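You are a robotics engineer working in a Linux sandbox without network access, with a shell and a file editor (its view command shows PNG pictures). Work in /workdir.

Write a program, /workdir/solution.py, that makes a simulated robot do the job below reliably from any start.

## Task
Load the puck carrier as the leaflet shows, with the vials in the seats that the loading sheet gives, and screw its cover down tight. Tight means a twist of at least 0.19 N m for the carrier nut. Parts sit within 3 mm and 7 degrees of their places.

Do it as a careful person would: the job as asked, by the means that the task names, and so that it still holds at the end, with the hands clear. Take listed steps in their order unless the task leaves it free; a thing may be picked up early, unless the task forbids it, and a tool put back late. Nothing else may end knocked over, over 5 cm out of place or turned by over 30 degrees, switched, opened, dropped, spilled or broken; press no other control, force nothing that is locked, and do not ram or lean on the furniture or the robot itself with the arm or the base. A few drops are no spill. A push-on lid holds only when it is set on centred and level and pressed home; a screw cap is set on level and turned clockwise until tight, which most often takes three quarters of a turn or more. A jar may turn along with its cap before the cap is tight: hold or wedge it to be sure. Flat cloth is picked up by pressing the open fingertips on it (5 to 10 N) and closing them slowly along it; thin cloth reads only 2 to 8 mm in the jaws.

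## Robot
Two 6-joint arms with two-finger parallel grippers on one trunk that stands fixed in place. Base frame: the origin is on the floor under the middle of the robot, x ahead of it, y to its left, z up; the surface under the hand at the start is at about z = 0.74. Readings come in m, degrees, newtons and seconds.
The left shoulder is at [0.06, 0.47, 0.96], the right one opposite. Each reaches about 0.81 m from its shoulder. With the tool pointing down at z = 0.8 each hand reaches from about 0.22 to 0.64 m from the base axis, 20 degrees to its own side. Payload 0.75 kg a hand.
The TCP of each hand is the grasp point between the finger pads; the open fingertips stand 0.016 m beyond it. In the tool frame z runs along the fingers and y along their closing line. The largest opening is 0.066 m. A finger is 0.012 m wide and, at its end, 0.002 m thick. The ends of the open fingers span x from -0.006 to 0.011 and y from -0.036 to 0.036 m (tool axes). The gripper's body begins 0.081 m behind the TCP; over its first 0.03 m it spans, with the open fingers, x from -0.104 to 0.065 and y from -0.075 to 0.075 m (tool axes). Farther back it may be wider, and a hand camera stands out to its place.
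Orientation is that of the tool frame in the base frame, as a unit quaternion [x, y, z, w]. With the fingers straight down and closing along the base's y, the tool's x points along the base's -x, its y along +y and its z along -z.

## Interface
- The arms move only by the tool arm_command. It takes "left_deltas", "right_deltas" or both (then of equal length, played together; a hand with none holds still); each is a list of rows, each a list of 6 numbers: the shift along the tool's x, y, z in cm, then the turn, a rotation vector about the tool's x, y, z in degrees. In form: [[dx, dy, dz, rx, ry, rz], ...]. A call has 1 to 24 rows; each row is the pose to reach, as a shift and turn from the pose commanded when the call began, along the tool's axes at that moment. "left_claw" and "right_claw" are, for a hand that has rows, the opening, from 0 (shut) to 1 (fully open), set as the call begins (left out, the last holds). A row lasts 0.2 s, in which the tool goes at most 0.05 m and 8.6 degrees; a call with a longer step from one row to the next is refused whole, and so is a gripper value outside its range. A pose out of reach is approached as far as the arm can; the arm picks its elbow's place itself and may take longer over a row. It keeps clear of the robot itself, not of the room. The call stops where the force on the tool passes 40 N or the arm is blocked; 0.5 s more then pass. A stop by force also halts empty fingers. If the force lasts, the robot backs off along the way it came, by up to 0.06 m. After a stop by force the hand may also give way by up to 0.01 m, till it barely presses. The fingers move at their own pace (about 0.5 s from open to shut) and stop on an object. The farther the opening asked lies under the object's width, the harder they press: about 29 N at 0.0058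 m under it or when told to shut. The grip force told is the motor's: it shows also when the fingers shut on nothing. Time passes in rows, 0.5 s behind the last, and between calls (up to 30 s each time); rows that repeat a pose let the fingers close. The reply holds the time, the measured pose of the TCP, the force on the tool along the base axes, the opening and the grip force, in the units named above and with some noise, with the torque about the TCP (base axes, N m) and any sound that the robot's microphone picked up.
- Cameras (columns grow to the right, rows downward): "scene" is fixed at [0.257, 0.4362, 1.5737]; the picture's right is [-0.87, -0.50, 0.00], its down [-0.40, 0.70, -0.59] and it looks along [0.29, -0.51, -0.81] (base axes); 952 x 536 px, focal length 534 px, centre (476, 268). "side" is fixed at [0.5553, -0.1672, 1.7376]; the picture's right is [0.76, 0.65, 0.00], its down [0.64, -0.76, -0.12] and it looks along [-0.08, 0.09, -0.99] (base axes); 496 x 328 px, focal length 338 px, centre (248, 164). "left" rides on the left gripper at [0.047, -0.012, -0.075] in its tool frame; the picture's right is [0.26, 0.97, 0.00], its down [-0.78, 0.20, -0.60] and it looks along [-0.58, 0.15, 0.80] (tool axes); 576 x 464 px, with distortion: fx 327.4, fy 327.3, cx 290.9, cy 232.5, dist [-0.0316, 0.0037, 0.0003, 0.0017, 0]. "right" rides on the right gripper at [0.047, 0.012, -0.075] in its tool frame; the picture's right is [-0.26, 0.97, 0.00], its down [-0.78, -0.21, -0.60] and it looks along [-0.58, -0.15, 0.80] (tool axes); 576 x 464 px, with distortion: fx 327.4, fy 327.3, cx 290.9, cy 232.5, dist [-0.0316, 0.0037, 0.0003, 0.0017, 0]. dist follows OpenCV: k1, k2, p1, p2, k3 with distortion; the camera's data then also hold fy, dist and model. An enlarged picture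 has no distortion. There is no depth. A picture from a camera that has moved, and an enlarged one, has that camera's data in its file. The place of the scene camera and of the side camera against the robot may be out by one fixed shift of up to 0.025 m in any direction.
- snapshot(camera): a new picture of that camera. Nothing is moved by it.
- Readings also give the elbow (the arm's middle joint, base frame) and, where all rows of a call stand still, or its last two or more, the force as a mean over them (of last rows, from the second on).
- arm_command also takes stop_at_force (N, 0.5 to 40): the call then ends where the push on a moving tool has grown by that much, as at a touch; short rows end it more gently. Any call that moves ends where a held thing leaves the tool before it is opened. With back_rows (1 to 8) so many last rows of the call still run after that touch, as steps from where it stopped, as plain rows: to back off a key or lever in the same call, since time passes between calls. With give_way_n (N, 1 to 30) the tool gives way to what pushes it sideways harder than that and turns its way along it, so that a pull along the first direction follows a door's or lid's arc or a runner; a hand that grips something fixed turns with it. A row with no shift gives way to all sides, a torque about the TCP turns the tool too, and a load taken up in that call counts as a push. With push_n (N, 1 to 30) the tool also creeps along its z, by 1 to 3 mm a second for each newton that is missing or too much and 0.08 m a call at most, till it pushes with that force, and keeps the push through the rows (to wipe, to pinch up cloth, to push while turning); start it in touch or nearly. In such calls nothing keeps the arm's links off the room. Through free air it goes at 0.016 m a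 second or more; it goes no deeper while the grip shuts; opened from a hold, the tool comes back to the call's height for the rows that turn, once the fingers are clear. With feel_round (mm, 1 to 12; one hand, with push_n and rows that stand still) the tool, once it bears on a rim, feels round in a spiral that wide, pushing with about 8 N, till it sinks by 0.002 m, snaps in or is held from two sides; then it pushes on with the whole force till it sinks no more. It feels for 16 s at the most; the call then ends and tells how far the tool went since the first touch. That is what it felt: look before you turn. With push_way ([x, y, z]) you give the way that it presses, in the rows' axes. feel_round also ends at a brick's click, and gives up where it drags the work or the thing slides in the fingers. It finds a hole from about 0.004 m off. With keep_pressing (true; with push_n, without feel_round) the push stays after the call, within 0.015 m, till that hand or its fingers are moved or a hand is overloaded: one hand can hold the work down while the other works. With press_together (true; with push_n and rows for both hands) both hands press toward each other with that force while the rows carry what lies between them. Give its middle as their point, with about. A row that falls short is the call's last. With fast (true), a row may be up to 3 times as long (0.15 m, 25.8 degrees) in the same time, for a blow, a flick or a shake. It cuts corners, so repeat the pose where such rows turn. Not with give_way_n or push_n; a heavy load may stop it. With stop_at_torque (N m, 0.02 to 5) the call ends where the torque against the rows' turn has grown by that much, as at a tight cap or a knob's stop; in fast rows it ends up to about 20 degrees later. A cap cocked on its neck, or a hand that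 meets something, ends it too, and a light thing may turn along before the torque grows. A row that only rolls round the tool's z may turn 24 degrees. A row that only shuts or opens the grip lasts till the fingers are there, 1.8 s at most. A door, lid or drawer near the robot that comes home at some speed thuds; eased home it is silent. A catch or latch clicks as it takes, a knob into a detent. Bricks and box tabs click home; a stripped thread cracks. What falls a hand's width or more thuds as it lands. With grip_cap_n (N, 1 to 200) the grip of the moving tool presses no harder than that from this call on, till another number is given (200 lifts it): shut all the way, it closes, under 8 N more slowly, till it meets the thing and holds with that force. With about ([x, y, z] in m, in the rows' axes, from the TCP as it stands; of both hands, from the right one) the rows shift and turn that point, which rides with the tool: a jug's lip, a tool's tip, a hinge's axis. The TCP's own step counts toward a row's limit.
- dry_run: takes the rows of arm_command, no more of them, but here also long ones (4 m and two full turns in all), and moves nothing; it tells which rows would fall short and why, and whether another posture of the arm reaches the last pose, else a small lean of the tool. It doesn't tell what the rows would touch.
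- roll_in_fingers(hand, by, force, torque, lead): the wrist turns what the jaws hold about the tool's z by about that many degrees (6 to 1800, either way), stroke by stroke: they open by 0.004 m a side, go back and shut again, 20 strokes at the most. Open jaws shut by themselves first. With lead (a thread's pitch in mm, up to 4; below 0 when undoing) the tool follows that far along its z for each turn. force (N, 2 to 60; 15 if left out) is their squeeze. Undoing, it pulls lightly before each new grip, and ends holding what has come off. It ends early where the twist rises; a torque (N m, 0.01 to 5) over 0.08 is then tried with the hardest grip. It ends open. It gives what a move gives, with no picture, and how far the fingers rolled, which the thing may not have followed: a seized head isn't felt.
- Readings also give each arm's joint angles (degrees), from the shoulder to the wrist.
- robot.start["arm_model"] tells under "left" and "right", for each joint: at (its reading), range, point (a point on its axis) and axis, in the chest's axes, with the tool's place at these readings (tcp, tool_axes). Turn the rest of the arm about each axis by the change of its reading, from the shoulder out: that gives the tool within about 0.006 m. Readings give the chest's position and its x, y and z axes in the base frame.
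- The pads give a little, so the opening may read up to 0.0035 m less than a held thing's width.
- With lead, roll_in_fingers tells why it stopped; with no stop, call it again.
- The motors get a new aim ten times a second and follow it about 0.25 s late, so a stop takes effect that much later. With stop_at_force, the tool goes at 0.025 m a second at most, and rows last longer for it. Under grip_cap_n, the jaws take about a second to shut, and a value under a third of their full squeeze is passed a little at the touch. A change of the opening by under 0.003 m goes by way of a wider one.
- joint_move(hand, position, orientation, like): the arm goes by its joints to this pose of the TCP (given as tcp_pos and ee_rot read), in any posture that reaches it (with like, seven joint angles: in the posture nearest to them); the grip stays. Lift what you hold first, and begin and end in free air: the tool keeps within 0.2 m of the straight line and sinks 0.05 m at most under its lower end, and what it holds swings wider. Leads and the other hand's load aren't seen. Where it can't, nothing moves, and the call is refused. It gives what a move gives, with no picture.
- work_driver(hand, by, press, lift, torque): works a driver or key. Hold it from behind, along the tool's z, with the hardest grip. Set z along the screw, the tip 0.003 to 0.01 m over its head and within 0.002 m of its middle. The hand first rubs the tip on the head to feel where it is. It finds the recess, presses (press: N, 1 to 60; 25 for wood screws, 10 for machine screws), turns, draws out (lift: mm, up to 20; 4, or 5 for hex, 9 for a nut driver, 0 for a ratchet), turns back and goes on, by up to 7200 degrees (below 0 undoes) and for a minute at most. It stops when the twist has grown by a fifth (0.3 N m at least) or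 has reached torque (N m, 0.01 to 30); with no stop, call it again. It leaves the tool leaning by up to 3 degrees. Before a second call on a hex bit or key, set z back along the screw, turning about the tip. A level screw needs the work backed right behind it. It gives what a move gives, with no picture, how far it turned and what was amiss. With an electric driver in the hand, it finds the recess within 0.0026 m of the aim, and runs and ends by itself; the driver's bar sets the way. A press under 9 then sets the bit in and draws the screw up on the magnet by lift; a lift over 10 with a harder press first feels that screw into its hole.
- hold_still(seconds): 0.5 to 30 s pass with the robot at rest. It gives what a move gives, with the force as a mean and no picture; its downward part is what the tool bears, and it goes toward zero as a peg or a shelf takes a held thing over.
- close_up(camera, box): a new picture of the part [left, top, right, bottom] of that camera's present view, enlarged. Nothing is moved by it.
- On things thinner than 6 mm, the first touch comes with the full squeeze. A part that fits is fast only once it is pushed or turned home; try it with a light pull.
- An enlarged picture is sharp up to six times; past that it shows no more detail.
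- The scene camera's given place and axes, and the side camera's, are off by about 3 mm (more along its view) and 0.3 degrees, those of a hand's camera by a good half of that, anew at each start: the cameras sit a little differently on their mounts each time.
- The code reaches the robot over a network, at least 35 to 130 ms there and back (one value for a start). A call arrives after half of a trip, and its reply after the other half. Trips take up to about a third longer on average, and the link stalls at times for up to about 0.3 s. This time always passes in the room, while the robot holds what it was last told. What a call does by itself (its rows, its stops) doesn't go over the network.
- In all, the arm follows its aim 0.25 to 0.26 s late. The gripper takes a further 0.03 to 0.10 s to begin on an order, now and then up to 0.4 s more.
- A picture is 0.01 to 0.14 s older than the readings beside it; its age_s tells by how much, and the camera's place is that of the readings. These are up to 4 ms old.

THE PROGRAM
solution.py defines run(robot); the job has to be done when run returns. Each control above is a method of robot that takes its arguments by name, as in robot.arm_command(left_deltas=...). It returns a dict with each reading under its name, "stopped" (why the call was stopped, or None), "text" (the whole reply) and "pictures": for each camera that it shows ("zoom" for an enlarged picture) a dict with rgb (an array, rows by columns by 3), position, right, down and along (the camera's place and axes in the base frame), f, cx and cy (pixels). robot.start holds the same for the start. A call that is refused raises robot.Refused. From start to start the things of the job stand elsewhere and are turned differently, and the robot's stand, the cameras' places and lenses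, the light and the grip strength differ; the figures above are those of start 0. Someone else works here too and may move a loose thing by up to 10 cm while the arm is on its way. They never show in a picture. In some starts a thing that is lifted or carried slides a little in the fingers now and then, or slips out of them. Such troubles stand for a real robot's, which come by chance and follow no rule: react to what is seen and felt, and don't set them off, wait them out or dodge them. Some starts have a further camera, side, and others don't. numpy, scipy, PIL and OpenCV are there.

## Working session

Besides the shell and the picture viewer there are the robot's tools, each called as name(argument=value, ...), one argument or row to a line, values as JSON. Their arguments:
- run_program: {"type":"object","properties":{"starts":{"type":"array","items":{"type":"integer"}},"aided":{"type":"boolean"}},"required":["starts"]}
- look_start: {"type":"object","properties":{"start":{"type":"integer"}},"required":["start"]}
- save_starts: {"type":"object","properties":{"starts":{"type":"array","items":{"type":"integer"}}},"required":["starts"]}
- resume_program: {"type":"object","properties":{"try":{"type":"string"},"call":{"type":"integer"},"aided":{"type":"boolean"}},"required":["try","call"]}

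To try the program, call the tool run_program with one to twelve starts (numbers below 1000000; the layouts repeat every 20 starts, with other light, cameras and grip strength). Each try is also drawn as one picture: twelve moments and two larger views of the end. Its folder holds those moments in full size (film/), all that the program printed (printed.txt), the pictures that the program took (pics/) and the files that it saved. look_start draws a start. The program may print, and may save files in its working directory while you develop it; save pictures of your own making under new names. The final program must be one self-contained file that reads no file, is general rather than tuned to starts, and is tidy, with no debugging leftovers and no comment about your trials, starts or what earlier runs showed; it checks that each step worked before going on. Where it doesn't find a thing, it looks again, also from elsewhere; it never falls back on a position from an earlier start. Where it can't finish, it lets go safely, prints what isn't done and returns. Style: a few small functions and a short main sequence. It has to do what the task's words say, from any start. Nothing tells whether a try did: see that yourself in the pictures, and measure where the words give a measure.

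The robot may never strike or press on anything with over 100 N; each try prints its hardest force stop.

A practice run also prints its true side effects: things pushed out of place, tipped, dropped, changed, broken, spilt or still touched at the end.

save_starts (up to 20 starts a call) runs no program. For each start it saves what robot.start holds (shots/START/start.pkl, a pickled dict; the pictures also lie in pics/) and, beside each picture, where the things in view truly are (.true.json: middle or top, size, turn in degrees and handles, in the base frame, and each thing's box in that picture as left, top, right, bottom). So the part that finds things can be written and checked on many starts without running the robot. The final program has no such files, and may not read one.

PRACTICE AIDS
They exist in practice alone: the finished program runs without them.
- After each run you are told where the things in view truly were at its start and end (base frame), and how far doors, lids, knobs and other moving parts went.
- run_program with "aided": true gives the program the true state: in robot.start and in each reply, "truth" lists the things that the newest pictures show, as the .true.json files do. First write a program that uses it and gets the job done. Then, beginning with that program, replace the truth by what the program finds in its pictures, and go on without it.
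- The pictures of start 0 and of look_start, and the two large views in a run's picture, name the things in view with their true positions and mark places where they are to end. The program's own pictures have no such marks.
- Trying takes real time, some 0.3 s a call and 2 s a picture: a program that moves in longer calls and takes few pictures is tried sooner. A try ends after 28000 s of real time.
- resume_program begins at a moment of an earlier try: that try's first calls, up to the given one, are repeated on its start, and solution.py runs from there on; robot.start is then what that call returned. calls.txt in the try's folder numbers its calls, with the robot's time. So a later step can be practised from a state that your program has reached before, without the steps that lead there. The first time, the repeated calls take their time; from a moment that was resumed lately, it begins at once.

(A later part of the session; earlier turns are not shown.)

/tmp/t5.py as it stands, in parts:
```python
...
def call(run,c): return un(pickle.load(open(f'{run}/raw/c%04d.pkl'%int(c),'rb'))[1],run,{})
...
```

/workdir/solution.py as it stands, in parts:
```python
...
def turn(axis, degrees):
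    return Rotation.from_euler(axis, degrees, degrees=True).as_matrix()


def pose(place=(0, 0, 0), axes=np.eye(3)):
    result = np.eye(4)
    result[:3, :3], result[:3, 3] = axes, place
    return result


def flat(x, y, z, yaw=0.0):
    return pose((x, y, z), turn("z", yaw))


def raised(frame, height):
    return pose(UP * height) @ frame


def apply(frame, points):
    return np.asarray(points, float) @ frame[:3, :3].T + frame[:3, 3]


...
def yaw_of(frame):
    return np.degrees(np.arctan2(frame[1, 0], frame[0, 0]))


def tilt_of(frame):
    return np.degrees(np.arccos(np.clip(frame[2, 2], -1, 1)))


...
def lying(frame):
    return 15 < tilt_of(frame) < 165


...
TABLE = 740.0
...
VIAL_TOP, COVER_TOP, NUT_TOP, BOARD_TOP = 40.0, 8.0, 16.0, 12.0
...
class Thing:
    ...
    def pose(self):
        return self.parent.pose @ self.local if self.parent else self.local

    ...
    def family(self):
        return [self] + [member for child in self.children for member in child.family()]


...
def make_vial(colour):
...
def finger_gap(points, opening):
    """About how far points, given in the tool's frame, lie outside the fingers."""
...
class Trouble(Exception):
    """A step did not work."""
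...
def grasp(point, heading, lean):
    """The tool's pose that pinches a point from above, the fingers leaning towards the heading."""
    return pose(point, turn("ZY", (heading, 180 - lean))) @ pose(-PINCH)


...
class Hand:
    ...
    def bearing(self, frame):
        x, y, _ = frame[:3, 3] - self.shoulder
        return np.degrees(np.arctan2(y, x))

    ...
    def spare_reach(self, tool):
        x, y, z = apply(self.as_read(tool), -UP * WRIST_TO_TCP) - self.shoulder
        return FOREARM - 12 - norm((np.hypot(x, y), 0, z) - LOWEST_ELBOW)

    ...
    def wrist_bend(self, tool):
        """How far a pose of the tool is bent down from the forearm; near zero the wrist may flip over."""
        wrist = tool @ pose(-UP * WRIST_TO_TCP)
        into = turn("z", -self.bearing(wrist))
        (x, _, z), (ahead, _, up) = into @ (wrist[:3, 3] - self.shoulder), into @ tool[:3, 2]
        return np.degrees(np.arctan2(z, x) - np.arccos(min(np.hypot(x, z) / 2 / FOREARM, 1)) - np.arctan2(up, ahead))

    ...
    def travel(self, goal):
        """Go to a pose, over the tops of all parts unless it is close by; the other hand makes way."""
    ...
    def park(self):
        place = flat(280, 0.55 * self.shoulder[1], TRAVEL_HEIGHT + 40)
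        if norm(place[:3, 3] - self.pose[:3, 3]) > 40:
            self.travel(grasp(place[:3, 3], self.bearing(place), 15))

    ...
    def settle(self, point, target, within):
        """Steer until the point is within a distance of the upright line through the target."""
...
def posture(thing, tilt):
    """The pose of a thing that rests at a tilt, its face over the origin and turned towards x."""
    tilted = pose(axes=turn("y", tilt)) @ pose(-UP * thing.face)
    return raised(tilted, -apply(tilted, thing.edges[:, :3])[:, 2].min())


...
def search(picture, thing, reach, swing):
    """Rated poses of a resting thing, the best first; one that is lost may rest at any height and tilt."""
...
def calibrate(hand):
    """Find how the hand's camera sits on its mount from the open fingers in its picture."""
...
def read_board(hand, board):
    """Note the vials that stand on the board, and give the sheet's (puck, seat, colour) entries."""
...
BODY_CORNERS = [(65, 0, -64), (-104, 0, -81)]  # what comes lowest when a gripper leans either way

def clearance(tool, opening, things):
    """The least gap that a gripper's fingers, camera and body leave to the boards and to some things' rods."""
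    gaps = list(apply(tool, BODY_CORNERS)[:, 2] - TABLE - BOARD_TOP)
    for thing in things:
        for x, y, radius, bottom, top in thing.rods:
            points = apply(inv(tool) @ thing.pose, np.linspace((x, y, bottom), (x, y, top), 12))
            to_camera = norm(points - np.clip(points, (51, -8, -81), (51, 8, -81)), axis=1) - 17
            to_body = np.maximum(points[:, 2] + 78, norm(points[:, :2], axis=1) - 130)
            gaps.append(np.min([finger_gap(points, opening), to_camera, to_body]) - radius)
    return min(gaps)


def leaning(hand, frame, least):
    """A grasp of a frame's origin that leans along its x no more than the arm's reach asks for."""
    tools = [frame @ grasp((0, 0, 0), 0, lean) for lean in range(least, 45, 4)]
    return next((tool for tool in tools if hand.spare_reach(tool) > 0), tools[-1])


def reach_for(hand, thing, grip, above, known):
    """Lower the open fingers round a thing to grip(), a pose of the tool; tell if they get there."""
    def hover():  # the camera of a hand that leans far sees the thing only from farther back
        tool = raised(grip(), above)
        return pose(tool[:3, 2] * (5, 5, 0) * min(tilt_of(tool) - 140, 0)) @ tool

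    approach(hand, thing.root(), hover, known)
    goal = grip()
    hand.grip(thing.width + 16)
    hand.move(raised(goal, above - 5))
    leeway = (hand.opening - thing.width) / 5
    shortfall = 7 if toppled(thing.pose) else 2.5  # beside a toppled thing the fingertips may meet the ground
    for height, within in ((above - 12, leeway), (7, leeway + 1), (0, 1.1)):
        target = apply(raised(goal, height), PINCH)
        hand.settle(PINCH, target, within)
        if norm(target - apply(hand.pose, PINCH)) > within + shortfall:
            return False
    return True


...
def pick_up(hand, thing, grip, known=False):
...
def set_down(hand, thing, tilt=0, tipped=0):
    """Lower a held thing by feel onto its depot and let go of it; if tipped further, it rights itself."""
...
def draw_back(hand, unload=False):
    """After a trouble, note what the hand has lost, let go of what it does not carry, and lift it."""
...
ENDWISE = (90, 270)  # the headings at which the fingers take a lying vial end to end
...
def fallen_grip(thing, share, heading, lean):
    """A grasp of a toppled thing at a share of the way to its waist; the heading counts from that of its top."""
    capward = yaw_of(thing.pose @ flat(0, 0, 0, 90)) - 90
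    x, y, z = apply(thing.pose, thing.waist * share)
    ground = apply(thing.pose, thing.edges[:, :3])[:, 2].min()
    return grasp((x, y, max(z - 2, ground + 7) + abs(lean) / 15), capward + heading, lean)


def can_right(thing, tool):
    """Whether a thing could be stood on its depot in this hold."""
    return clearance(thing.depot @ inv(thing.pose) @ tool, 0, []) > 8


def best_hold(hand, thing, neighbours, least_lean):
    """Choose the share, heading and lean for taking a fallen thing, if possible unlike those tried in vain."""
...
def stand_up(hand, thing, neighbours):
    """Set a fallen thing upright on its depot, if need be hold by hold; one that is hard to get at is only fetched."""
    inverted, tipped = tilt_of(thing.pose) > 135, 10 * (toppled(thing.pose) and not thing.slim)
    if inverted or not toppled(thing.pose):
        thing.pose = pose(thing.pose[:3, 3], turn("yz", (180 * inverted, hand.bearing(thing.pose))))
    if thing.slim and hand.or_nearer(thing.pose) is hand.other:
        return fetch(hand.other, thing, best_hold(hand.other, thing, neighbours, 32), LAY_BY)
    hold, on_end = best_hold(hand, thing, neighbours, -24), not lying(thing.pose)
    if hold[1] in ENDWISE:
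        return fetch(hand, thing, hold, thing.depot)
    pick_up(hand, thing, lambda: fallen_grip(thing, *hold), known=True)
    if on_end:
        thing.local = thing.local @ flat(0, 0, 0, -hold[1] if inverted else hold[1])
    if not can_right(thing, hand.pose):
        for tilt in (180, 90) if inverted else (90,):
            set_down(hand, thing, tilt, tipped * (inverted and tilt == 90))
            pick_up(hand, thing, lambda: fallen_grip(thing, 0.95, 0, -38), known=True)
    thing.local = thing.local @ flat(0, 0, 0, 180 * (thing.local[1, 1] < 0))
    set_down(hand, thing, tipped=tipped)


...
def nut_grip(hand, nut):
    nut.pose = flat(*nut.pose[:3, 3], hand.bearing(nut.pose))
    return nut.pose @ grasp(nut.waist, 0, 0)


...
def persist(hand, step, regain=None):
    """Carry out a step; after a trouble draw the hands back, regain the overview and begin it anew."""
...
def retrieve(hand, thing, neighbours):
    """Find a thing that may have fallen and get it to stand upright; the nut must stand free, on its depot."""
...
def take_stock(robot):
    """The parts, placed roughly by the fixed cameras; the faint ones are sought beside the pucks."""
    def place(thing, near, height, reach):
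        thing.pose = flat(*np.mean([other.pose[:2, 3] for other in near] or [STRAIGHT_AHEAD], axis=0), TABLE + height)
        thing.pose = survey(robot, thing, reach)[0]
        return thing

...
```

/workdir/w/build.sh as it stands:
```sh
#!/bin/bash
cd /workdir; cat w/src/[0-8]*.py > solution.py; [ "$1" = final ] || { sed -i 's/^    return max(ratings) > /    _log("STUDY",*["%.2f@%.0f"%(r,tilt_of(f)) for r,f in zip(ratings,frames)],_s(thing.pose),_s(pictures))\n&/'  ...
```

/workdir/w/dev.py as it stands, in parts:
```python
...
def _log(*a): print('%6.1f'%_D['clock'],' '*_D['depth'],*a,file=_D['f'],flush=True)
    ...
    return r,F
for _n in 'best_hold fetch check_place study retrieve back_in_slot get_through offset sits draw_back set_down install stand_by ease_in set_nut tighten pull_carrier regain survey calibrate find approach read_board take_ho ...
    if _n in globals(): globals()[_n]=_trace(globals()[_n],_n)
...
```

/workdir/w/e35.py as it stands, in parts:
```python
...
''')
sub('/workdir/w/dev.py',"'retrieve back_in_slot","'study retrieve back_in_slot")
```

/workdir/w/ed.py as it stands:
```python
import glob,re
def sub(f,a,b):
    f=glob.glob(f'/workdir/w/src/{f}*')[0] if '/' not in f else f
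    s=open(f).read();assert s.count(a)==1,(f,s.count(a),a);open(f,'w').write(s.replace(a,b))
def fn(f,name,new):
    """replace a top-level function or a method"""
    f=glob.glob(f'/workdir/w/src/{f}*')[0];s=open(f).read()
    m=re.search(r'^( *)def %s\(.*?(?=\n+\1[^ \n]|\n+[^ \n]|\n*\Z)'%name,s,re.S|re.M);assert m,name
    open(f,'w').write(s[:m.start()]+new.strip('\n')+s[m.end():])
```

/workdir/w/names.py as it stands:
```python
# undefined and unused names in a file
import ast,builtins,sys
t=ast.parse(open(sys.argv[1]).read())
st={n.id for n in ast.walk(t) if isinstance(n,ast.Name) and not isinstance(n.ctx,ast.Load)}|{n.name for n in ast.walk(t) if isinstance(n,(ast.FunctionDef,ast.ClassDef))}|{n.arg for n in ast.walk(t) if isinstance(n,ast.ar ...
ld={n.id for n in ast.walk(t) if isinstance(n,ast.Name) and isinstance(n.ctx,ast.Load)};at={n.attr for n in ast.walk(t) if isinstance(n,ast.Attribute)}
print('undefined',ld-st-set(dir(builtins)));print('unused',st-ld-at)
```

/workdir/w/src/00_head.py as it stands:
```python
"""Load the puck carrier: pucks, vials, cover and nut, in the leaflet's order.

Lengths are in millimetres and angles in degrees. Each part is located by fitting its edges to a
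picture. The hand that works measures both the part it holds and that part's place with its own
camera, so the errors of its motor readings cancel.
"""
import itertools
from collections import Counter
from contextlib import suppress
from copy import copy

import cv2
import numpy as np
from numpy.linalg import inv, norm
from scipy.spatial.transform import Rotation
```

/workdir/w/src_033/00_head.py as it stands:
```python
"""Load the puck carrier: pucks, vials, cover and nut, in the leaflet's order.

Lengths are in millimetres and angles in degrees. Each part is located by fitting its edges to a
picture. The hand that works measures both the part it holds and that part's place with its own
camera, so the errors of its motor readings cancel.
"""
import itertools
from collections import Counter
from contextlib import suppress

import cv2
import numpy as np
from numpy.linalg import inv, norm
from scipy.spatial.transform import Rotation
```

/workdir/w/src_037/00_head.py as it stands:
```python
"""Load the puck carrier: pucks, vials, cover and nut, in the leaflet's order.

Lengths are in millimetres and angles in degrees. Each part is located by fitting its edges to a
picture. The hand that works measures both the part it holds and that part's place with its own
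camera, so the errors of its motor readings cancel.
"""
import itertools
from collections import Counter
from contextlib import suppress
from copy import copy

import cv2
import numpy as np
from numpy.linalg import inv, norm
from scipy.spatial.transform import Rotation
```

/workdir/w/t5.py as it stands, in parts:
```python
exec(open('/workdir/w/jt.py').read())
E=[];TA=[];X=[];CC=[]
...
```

```bash
cd /workdir/w && cat /tmp/a.txt; pkill -f t5.py; cat > /tmp/e4.py <<'E'
import sys;sys.path.insert(0,'/workdir/w')
from ed import *
fn('60','clearance','''
def clearance(tool, opening, things):
    """The least gap that a gripper's fingers, camera and body leave to the boards, to rods and to the cover."""
    gaps = list(apply(tool, BODY_CORNERS)[:, 2] - TABLE - BOARD_TOP)
    for thing in things:
        bars = [(np.linspace((x, y, bottom), (x, y, top), 12), radius) for x, y, radius, bottom, top in thing.rods]
        for bar, radius in [(thing.edges[:, :3], 0)] if thing.name == "cover" else bars:
            points = apply(inv(tool) @ thing.pose, bar)
            to_camera = norm(points - np.clip(points, (51, -8, -81), (51, 8, -81)), axis=1) - 17
            to_body = np.maximum(points[:, 2] + 78, norm(points[:, :2], axis=1) - 130)
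            gaps.append(np.min([finger_gap(points, opening), to_camera, to_body]) - radius)
    return min(gaps)
''')
sub('60','shortfall = 7 if','shortfall = 10 if')
fn('70','best_hold','''
def choose_hold(hand, thing, neighbours, least_lean):
    """The share, heading and lean for taking a fallen thing, if possible unlike those tried in vain."""
    def merit(hold):
        tool, endwise = fallen_grip(thing, *hold), hold[1] in ENDWISE
        room, swing = clearance(tool, (VIAL_TOP if endwise else thing.width) + 16, neighbours), abs(hand.swing(tool))
        margins = (room - 4, hand.spare_reach(tool) - 5, hand.wrist_bend(tool) - 12, 120 - swing)
        likeness = sum(np.sum(abs(np.subtract(hold, other)) < (0.1, 1, 20)) for other in thing.tried)
        return (np.minimum(margins, 0).sum() - swing / 40 + tilt_of(tool) / 10 - 5 * likeness
                + (-3 if endwise else 6 * can_right(thing, tool)))

    prone = thing.slim and 60 < tilt_of(thing.pose) < 120
    headings = (0, 180) if lying(thing.pose) else range(-80, 81, 40)
    holds = list(itertools.product((0.6, 1, 0.2) if prone else (1,), headings, range(least_lean, 45, 4)))
    if prone:
        holds += itertools.product((0.6,), ENDWISE, range(-24, 45, 4))
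    thing.tried.append(max(holds, key=merit))
    return thing.tried[-1]
''')
sub('70','best_hold(hand.other','choose_hold(hand.other');sub('70','= best_hold(','= choose_hold(')
sub('/workdir/w/dev.py',"'best_hold ","'choose_hold ")
E
python3 /tmp/e4.py && cd /workdir && w/build.sh final && python3 w/names.py solution.py; awk 'length>120' solution.py
cat > /tmp/t7.py <<'E'
from t5 import *
run='/workdir/runs/037_start87';log=open(run+'/log.txt').read()
hand,nut,carrier,_=call(run,re.search(r'set_nut.* c(\d+)',log)[1])
nut.depot=flat(464,270,752,hand.bearing(flat(464,270,752))-90)
for at,tilt in(((540,214,768),180),((540,214,752),0),((420,-90,740),0),((*apply(carrier.pose,(-40,58,0))[:2],740),0),((*apply(carrier.pose,(40,-58,0))[:2],756),180)):
    nut.tried=[];nut.pose=pose(at);nut.pose=pose(at,turn('yz',(tilt,hand.bearing(nut.pose))));t=time.time()
    H=[choose_hold(hand,nut,carrier.family(),-24) for _ in range(4)]
    h=H[1];tool=fallen_grip(nut,*h);local=inv(tool)@nut.pose@flat(0,0,0,-h[1] if tilt else h[1]);ref=inv(fallen_grip(nut,h[0],0,h[2]))@nut.pose
    print(np.round(at),tilt,H,np.allclose(local,ref),'%.1fs'%(time.time()-t))
v=make_vial('red');v.depot=flat(455,-275,752,85);r=hand.other
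v.pose=flat(438,-157,740,-105)@posture(v,70);print([choose_hold(r,v,carrier.family(),-24) for _ in range(6)])
E
(cd /tmp; python3 t7.py)
cat > w/x_two.py <<'E'
def load_carrier(robot,left,right):
    for hand in (left, right):
        hand.park();calibrate(hand)
    carrier, board, pucks, cover, nut = take_stock(robot)
    if board.pose[0,3]<carrier.pose[0,3]-10:
        p=pucks['teal'];at=(270,-40)
        def step():
            pick_up(left,p,lambda:p.pose@min([grasp(p.waist,h,8) for h in(0,180)],key=lambda g:abs(left.swing(p.pose@g)+20)))
            left.travel(raised(flat(*at,TABLE,yaw_of(p.depot)),60)@inv(p.local))
            d=p.depot;p.depot=flat(*at,TABLE,yaw_of(d));set_down(left,p);p.depot=d
        persist(left,step,lambda:left.children or retrieve(left,p,[]))
        nut.depot = flat(*p.depot[:3, 3], left.bearing(p.depot) - 90)
        for i in range(2):
            first=[1]
            def step():
                if first and i==0:
                    first.pop();pick_up(left,nut,lambda:(nut_grip(left,nut),nut.pose@grasp(nut.waist,0,28))[1])
                    d=nut.depot;nut.depot=flat(400,-70,TABLE,-58);set_down(left,nut);nut.depot=d;_log('!! DROP');raise Trouble('test far')
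                pick_up(left,nut,lambda:nut_grip(left,nut))
                if not first: _log('!! RECOVERED');return set_down(left,nut)
                first.pop();left.travel(grasp(np.array([340,180,812]),-100,60));_log('!! DROP');left.grip(40);raise Trouble('test')
            persist(left,step,lambda:left.children or retrieve(left,nut,list(pucks.values())))
    else:
        read_board(right,board);vial=board.children[3];nb=[o for o in board.family()+[carrier] if o is not vial]
        def grip():
            vial.pose = flat(*vial.pose[:3, 3], right.bearing(vial.pose))
            return leaning(right, vial.pose @ pose(vial.waist), 40)
        for place,tilt in((board.pose@flat(-103,-85,4,0),72),(board.pose@flat(20,-118,0,0),90)):
            persist(right,lambda:pick_up(right,vial,lambda:(setattr(vial,'pose',flat(*vial.pose[:3,3],right.bearing(vial.pose)+(0 if vial.parent else 60))),vial.pose@grasp(vial.waist,0,36))[1],known=True))
            vial.local=vial.local@flat(0,0,0,0)
            right.travel(raised(place@posture(vial,tilt),22)@inv(vial.local));right.settle(vial.local[:3,3],raised(place@posture(vial,tilt),14)[:3,3],1)
            _log('!! DROP');right.grip(20);draw_back(right)
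            persist(right,lambda:retrieve(right,vial,nb));_log('!! RECOVERED')
    yield 'pucks'
E
w/build.sh; cat w/x_two.py >> solution.py
```

```text
    0.09 0.21 0.20 0.17 0.17 0.24 0.24 0.28 0.20 0.27 88 221 study False [372.  90. 741.] 93
undefined set()
unused {'__init__', 'run', '_'}
[540 214 768] 180 [(1, 0, 0), (1, 40, 20), (1, -80, -20), (1, -40, 40)] True 0.6s
[540 214 752] 0 [(1, 0, 0), (1, 40, 20), (1, -80, -20), (1, -40, 40)] True 0.7s
[420 -90 740] 0 [(1, 0, 28), (1, 0, 28), (1, -40, 36), (1, 0, 28)] True 0.7s
[384.  -6. 740.] 0 [(1, 0, 0), (1, -80, 20), (1, 40, 0), (1, -40, 44)] True 0.7s
[243.  -6. 756.] 180 [(1, 40, 4), (1, 0, 24), (1, 80, 44), (1, 40, 4)] True 0.7s
[(1, 180, 20), (0.6, 90, 0), (0.2, 180, 32), (0.6, 90, -20), (0.2, 180, 0), (1, 180, 20)]
```

```bash
cd /workdir; sed -i 's/flat(-103,-85,4,0),72)/flat(-103,-85,0,0),65)/; s/flat(20,-118,0,0),90)/flat(20,-118,0,0),62)/; s/posture(vial,tilt),14)/posture(vial,tilt),7)/' w/x_two.py; python3 - <<'E'
import sys;sys.path.insert(0,'/workdir')
exec(open('/workdir/w/src/00_head.py').read()+open('/workdir/w/src/10_geometry.py').read())
B=flat(543,-270,740,-92);print((B@flat(-103,-85,0))[:3,3],(B@flat(20,-118,0))[:3,3])
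E
w/build.sh; cat w/x_two.py >> solution.py
```

```text
[ 461.64642786 -164.0962876   740.        ] [ 424.37389248 -285.86967593  740.        ]
```

run_program(
  starts=[87,88],
)

```text
start 87: the program ran to its end; ended at 691 s after 288 calls; force stops 0; side effects: none; picture: runs/038_start87/film.png
truly, at the start (base frame, m): puck carrier middle [0.54, -0.052, 0.779], turned -81.0 degrees; orange vial puck middle [0.467, 0.149, 0.763], turned 85.0 degrees; teal vial puck middle [0.464, 0.27, 0.763], turned -83.0 degrees; red sample vial middle [0.592, -0.294, 0.763], turned 88.0 degrees; yellow sample vial middle [0.545, -0.217, 0.763], turned 88.0 degrees; blue sample vial middle [0.54, -0.368, 0.763], turned 88.0 degrees; green sample vial middle [0.595, -0.218, 0.763], turned 88.0 degrees; black sample vial middle [0.542, -0.292, 0.763], turned 88.0 degrees; green sample vial middle [0.541, -0.33, 0.763], turned 88.0 degrees; blue sample vial middle [0.59, -0.37, 0.763], turned 88.0 degrees; red sample vial middle [0.544, -0.255, 0.763], turned 88.0 degrees; yellow sample vial middle [0.591, -0.332, 0.763], turned 88.0 degrees; carrier cover middle [0.594, 0.212, 0.763], turned -89.0 degrees; carrier nut middle [0.521, 0.211, 0.76], turned 91.0 degrees; vial board middle [0.507, -0.291, 0.746], turned -92.0 degrees; purple sample vial middle [0.594, -0.256, 0.763], turned 88.0 degrees
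truly, at the end (base frame, m): puck carrier middle [0.54, -0.052, 0.779], turned -81.0 degrees; orange vial puck middle [0.466, 0.149, 0.763], turned 85.0 degrees; teal vial puck middle [0.271, -0.04, 0.751], turned -83.0 degrees; red sample vial middle [0.592, -0.294, 0.763], turned 88.0 degrees; yellow sample vial middle [0.545, -0.217, 0.763], turned 88.0 degrees; blue sample vial middle [0.54, -0.368, 0.763], turned 88.0 degrees; green sample vial middle [0.595, -0.218, 0.763], turned 88.0 degrees; black sample vial middle [0.542, -0.292, 0.763], turned 88.0 degrees; green sample vial middle [0.541, -0.33, 0.763], turned 88.0 degrees; blue sample vial middle [0.59, -0.37, 0.763], turned 88.0 degrees; red sample vial middle [0.544, -0.255, 0.763], turned 88.0 degrees; yellow sample vial middle [0.591, -0.332, 0.763], turned 88.0 degrees; carrier cover middle [0.593, 0.212, 0.763], turned -89.0 degrees; carrier nut middle [0.466, 0.268, 0.76], turned 123.0 degrees; vial board middle [0.507, -0.291, 0.746], turned -92.0 degrees; puck board middle [0.525, 0.211, 0.75], turned -89.0 degrees
Trouble: test far.
Trouble: test.
The carrier is loaded and its nut is tight.

start 88: the program ran to its end; ended at 561 s after 251 calls; force stops 1, the hardest at 42 N; side effects: none; picture: runs/038_start88/film.png
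truly, at the start (base frame, m): puck carrier middle [0.527, -0.047, 0.779], turned -97.0 degrees; orange vial puck middle [0.461, 0.172, 0.763], turned 75.0 degrees; teal vial puck middle [0.479, 0.291, 0.763], turned -93.0 degrees; red sample vial middle [0.628, -0.272, 0.763], turned 88.0 degrees; yellow sample vial middle [0.58, -0.195, 0.763], turned 88.0 degrees; blue sample vial middle [0.576, -0.347, 0.763], turned 88.0 degrees; green sample vial middle [0.63, -0.196, 0.763], turned 88.0 degrees; black sample vial middle [0.578, -0.271, 0.763], turned 88.0 degrees; green sample vial middle [0.577, -0.309, 0.763], turned 88.0 degrees; blue sample vial middle [0.626, -0.348, 0.763], turned 88.0 degrees; red sample vial middle [0.579, -0.233, 0.763], turned 88.0 degrees; yellow sample vial middle [0.627, -0.31, 0.763], turned 88.0 degrees; carrier cover middle [0.596, 0.212, 0.763], turned -99.0 degrees; carrier nut middle [0.524, 0.223, 0.76], turned 81.0 degrees; vial board middle [0.543, -0.27, 0.746], turned -92.0 degrees; purple sample vial middle [0.629, -0.234, 0.763], turned 88.0 degrees
truly, at the end (base frame, m): puck carrier middle [0.527, -0.047, 0.779], turned -97.0 degrees; orange vial puck middle [0.461, 0.172, 0.763], turned 75.0 degrees; teal vial puck middle [0.479, 0.291, 0.763], turned -93.0 degrees; red sample vial middle [0.629, -0.272, 0.763], turned 89.0 degrees; yellow sample vial middle [0.58, -0.195, 0.763], turned 89.0 degrees; blue sample vial middle [0.577, -0.347, 0.763], turned 89.0 degrees; green sample vial middle [0.631, -0.196, 0.763], turned 89.0 degrees; black sample vial middle [0.579, -0.271, 0.763], turned 89.0 degrees; green sample vial middle [0.503, -0.269, 0.772], turned -173.0 degrees; blue sample vial middle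 [0.627, -0.348, 0.763], turned 89.0 degrees; red sample vial middle [0.58, -0.233, 0.763], turned 89.0 degrees; yellow sample vial middle [0.628, -0.31, 0.763], turned 89.0 degrees; carrier cover middle [0.596, 0.212, 0.763], turned -99.0 degrees; carrier nut middle [0.524, 0.223, 0.76], turned 81.0 degrees; puck board middle [0.529, 0.222, 0.75], turned -99.0 degrees; vial board middle [0.544, -0.27, 0.746], turned -91.0 degrees
Trouble: the fingers missed the green vial.
Trouble: a move broke off: stopped in row 3 (right hand): the force on the tool passed its limit at 42 N (the readings are from after the stop); the commanded pose is now the measured one.
The carrier is loaded and its nut is tight.
```

```bash
cd /workdir && grep -n '!!\|stopped\|force' runs/038_start88/log.txt | head -40; wc -l runs/038_start88/log.txt; cat w/build.sh; ls w/src; wc -l w/src/*
```

```text
77:  68.2  !! DROP
224: 189.5  !! RECOVERED
249: 239.2  !! DROP
327: 289.6      !! Trouble('the fingers missed the green vial')
408: 341.5       TEXT arm_command stopped in row 3 (right hand): the force on the tool passed its limit at 42 N (the readings are from after the stop); the commanded pose is now the measured one ['stopped in row 3 (right hand): the force on the tool passed its limit at 42 N (the readings are from after the stop); the commanded pose is now the measured one']
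409: 341.5       !! Trouble('a move broke off: stopped in row 3 (right hand): the force on the tool passed its limit at 42 N (the readings are from after the stop); the commanded pose is now the measured one')
650: 524.4  !! RECOVERED
662 runs/038_start88/log.txt
#!/bin/bash
cd /workdir; cat w/src/[0-8]*.py > solution.py; [ "$1" = final ] || { sed -i 's/^    return max(ratings) > /    _log("STUDY",*["%.2f@%.0f"%(r,tilt_of(f)) for r,f in zip(ratings,frames)],_s(thing.pose),_s(pictures))\n&/' solution.py; cat w/dev.py >> solution.py; }; python3 -c "import ast;ast.parse(open('solution.py').read())"
00_head.py
10_geometry.py
20_things.py
30_vision.py
40_hand.py
50_finding.py
60_handling.py
70_job.py
80_run.py
   16 w/src/00_head.py
   58 w/src/10_geometry.py
  173 w/src/20_things.py
  279 w/src/30_vision.py
  221 w/src/40_hand.py
  182 w/src/50_finding.py
  238 w/src/60_handling.py
  215 w/src/70_job.py
  122 w/src/80_run.py
 1504 total
```

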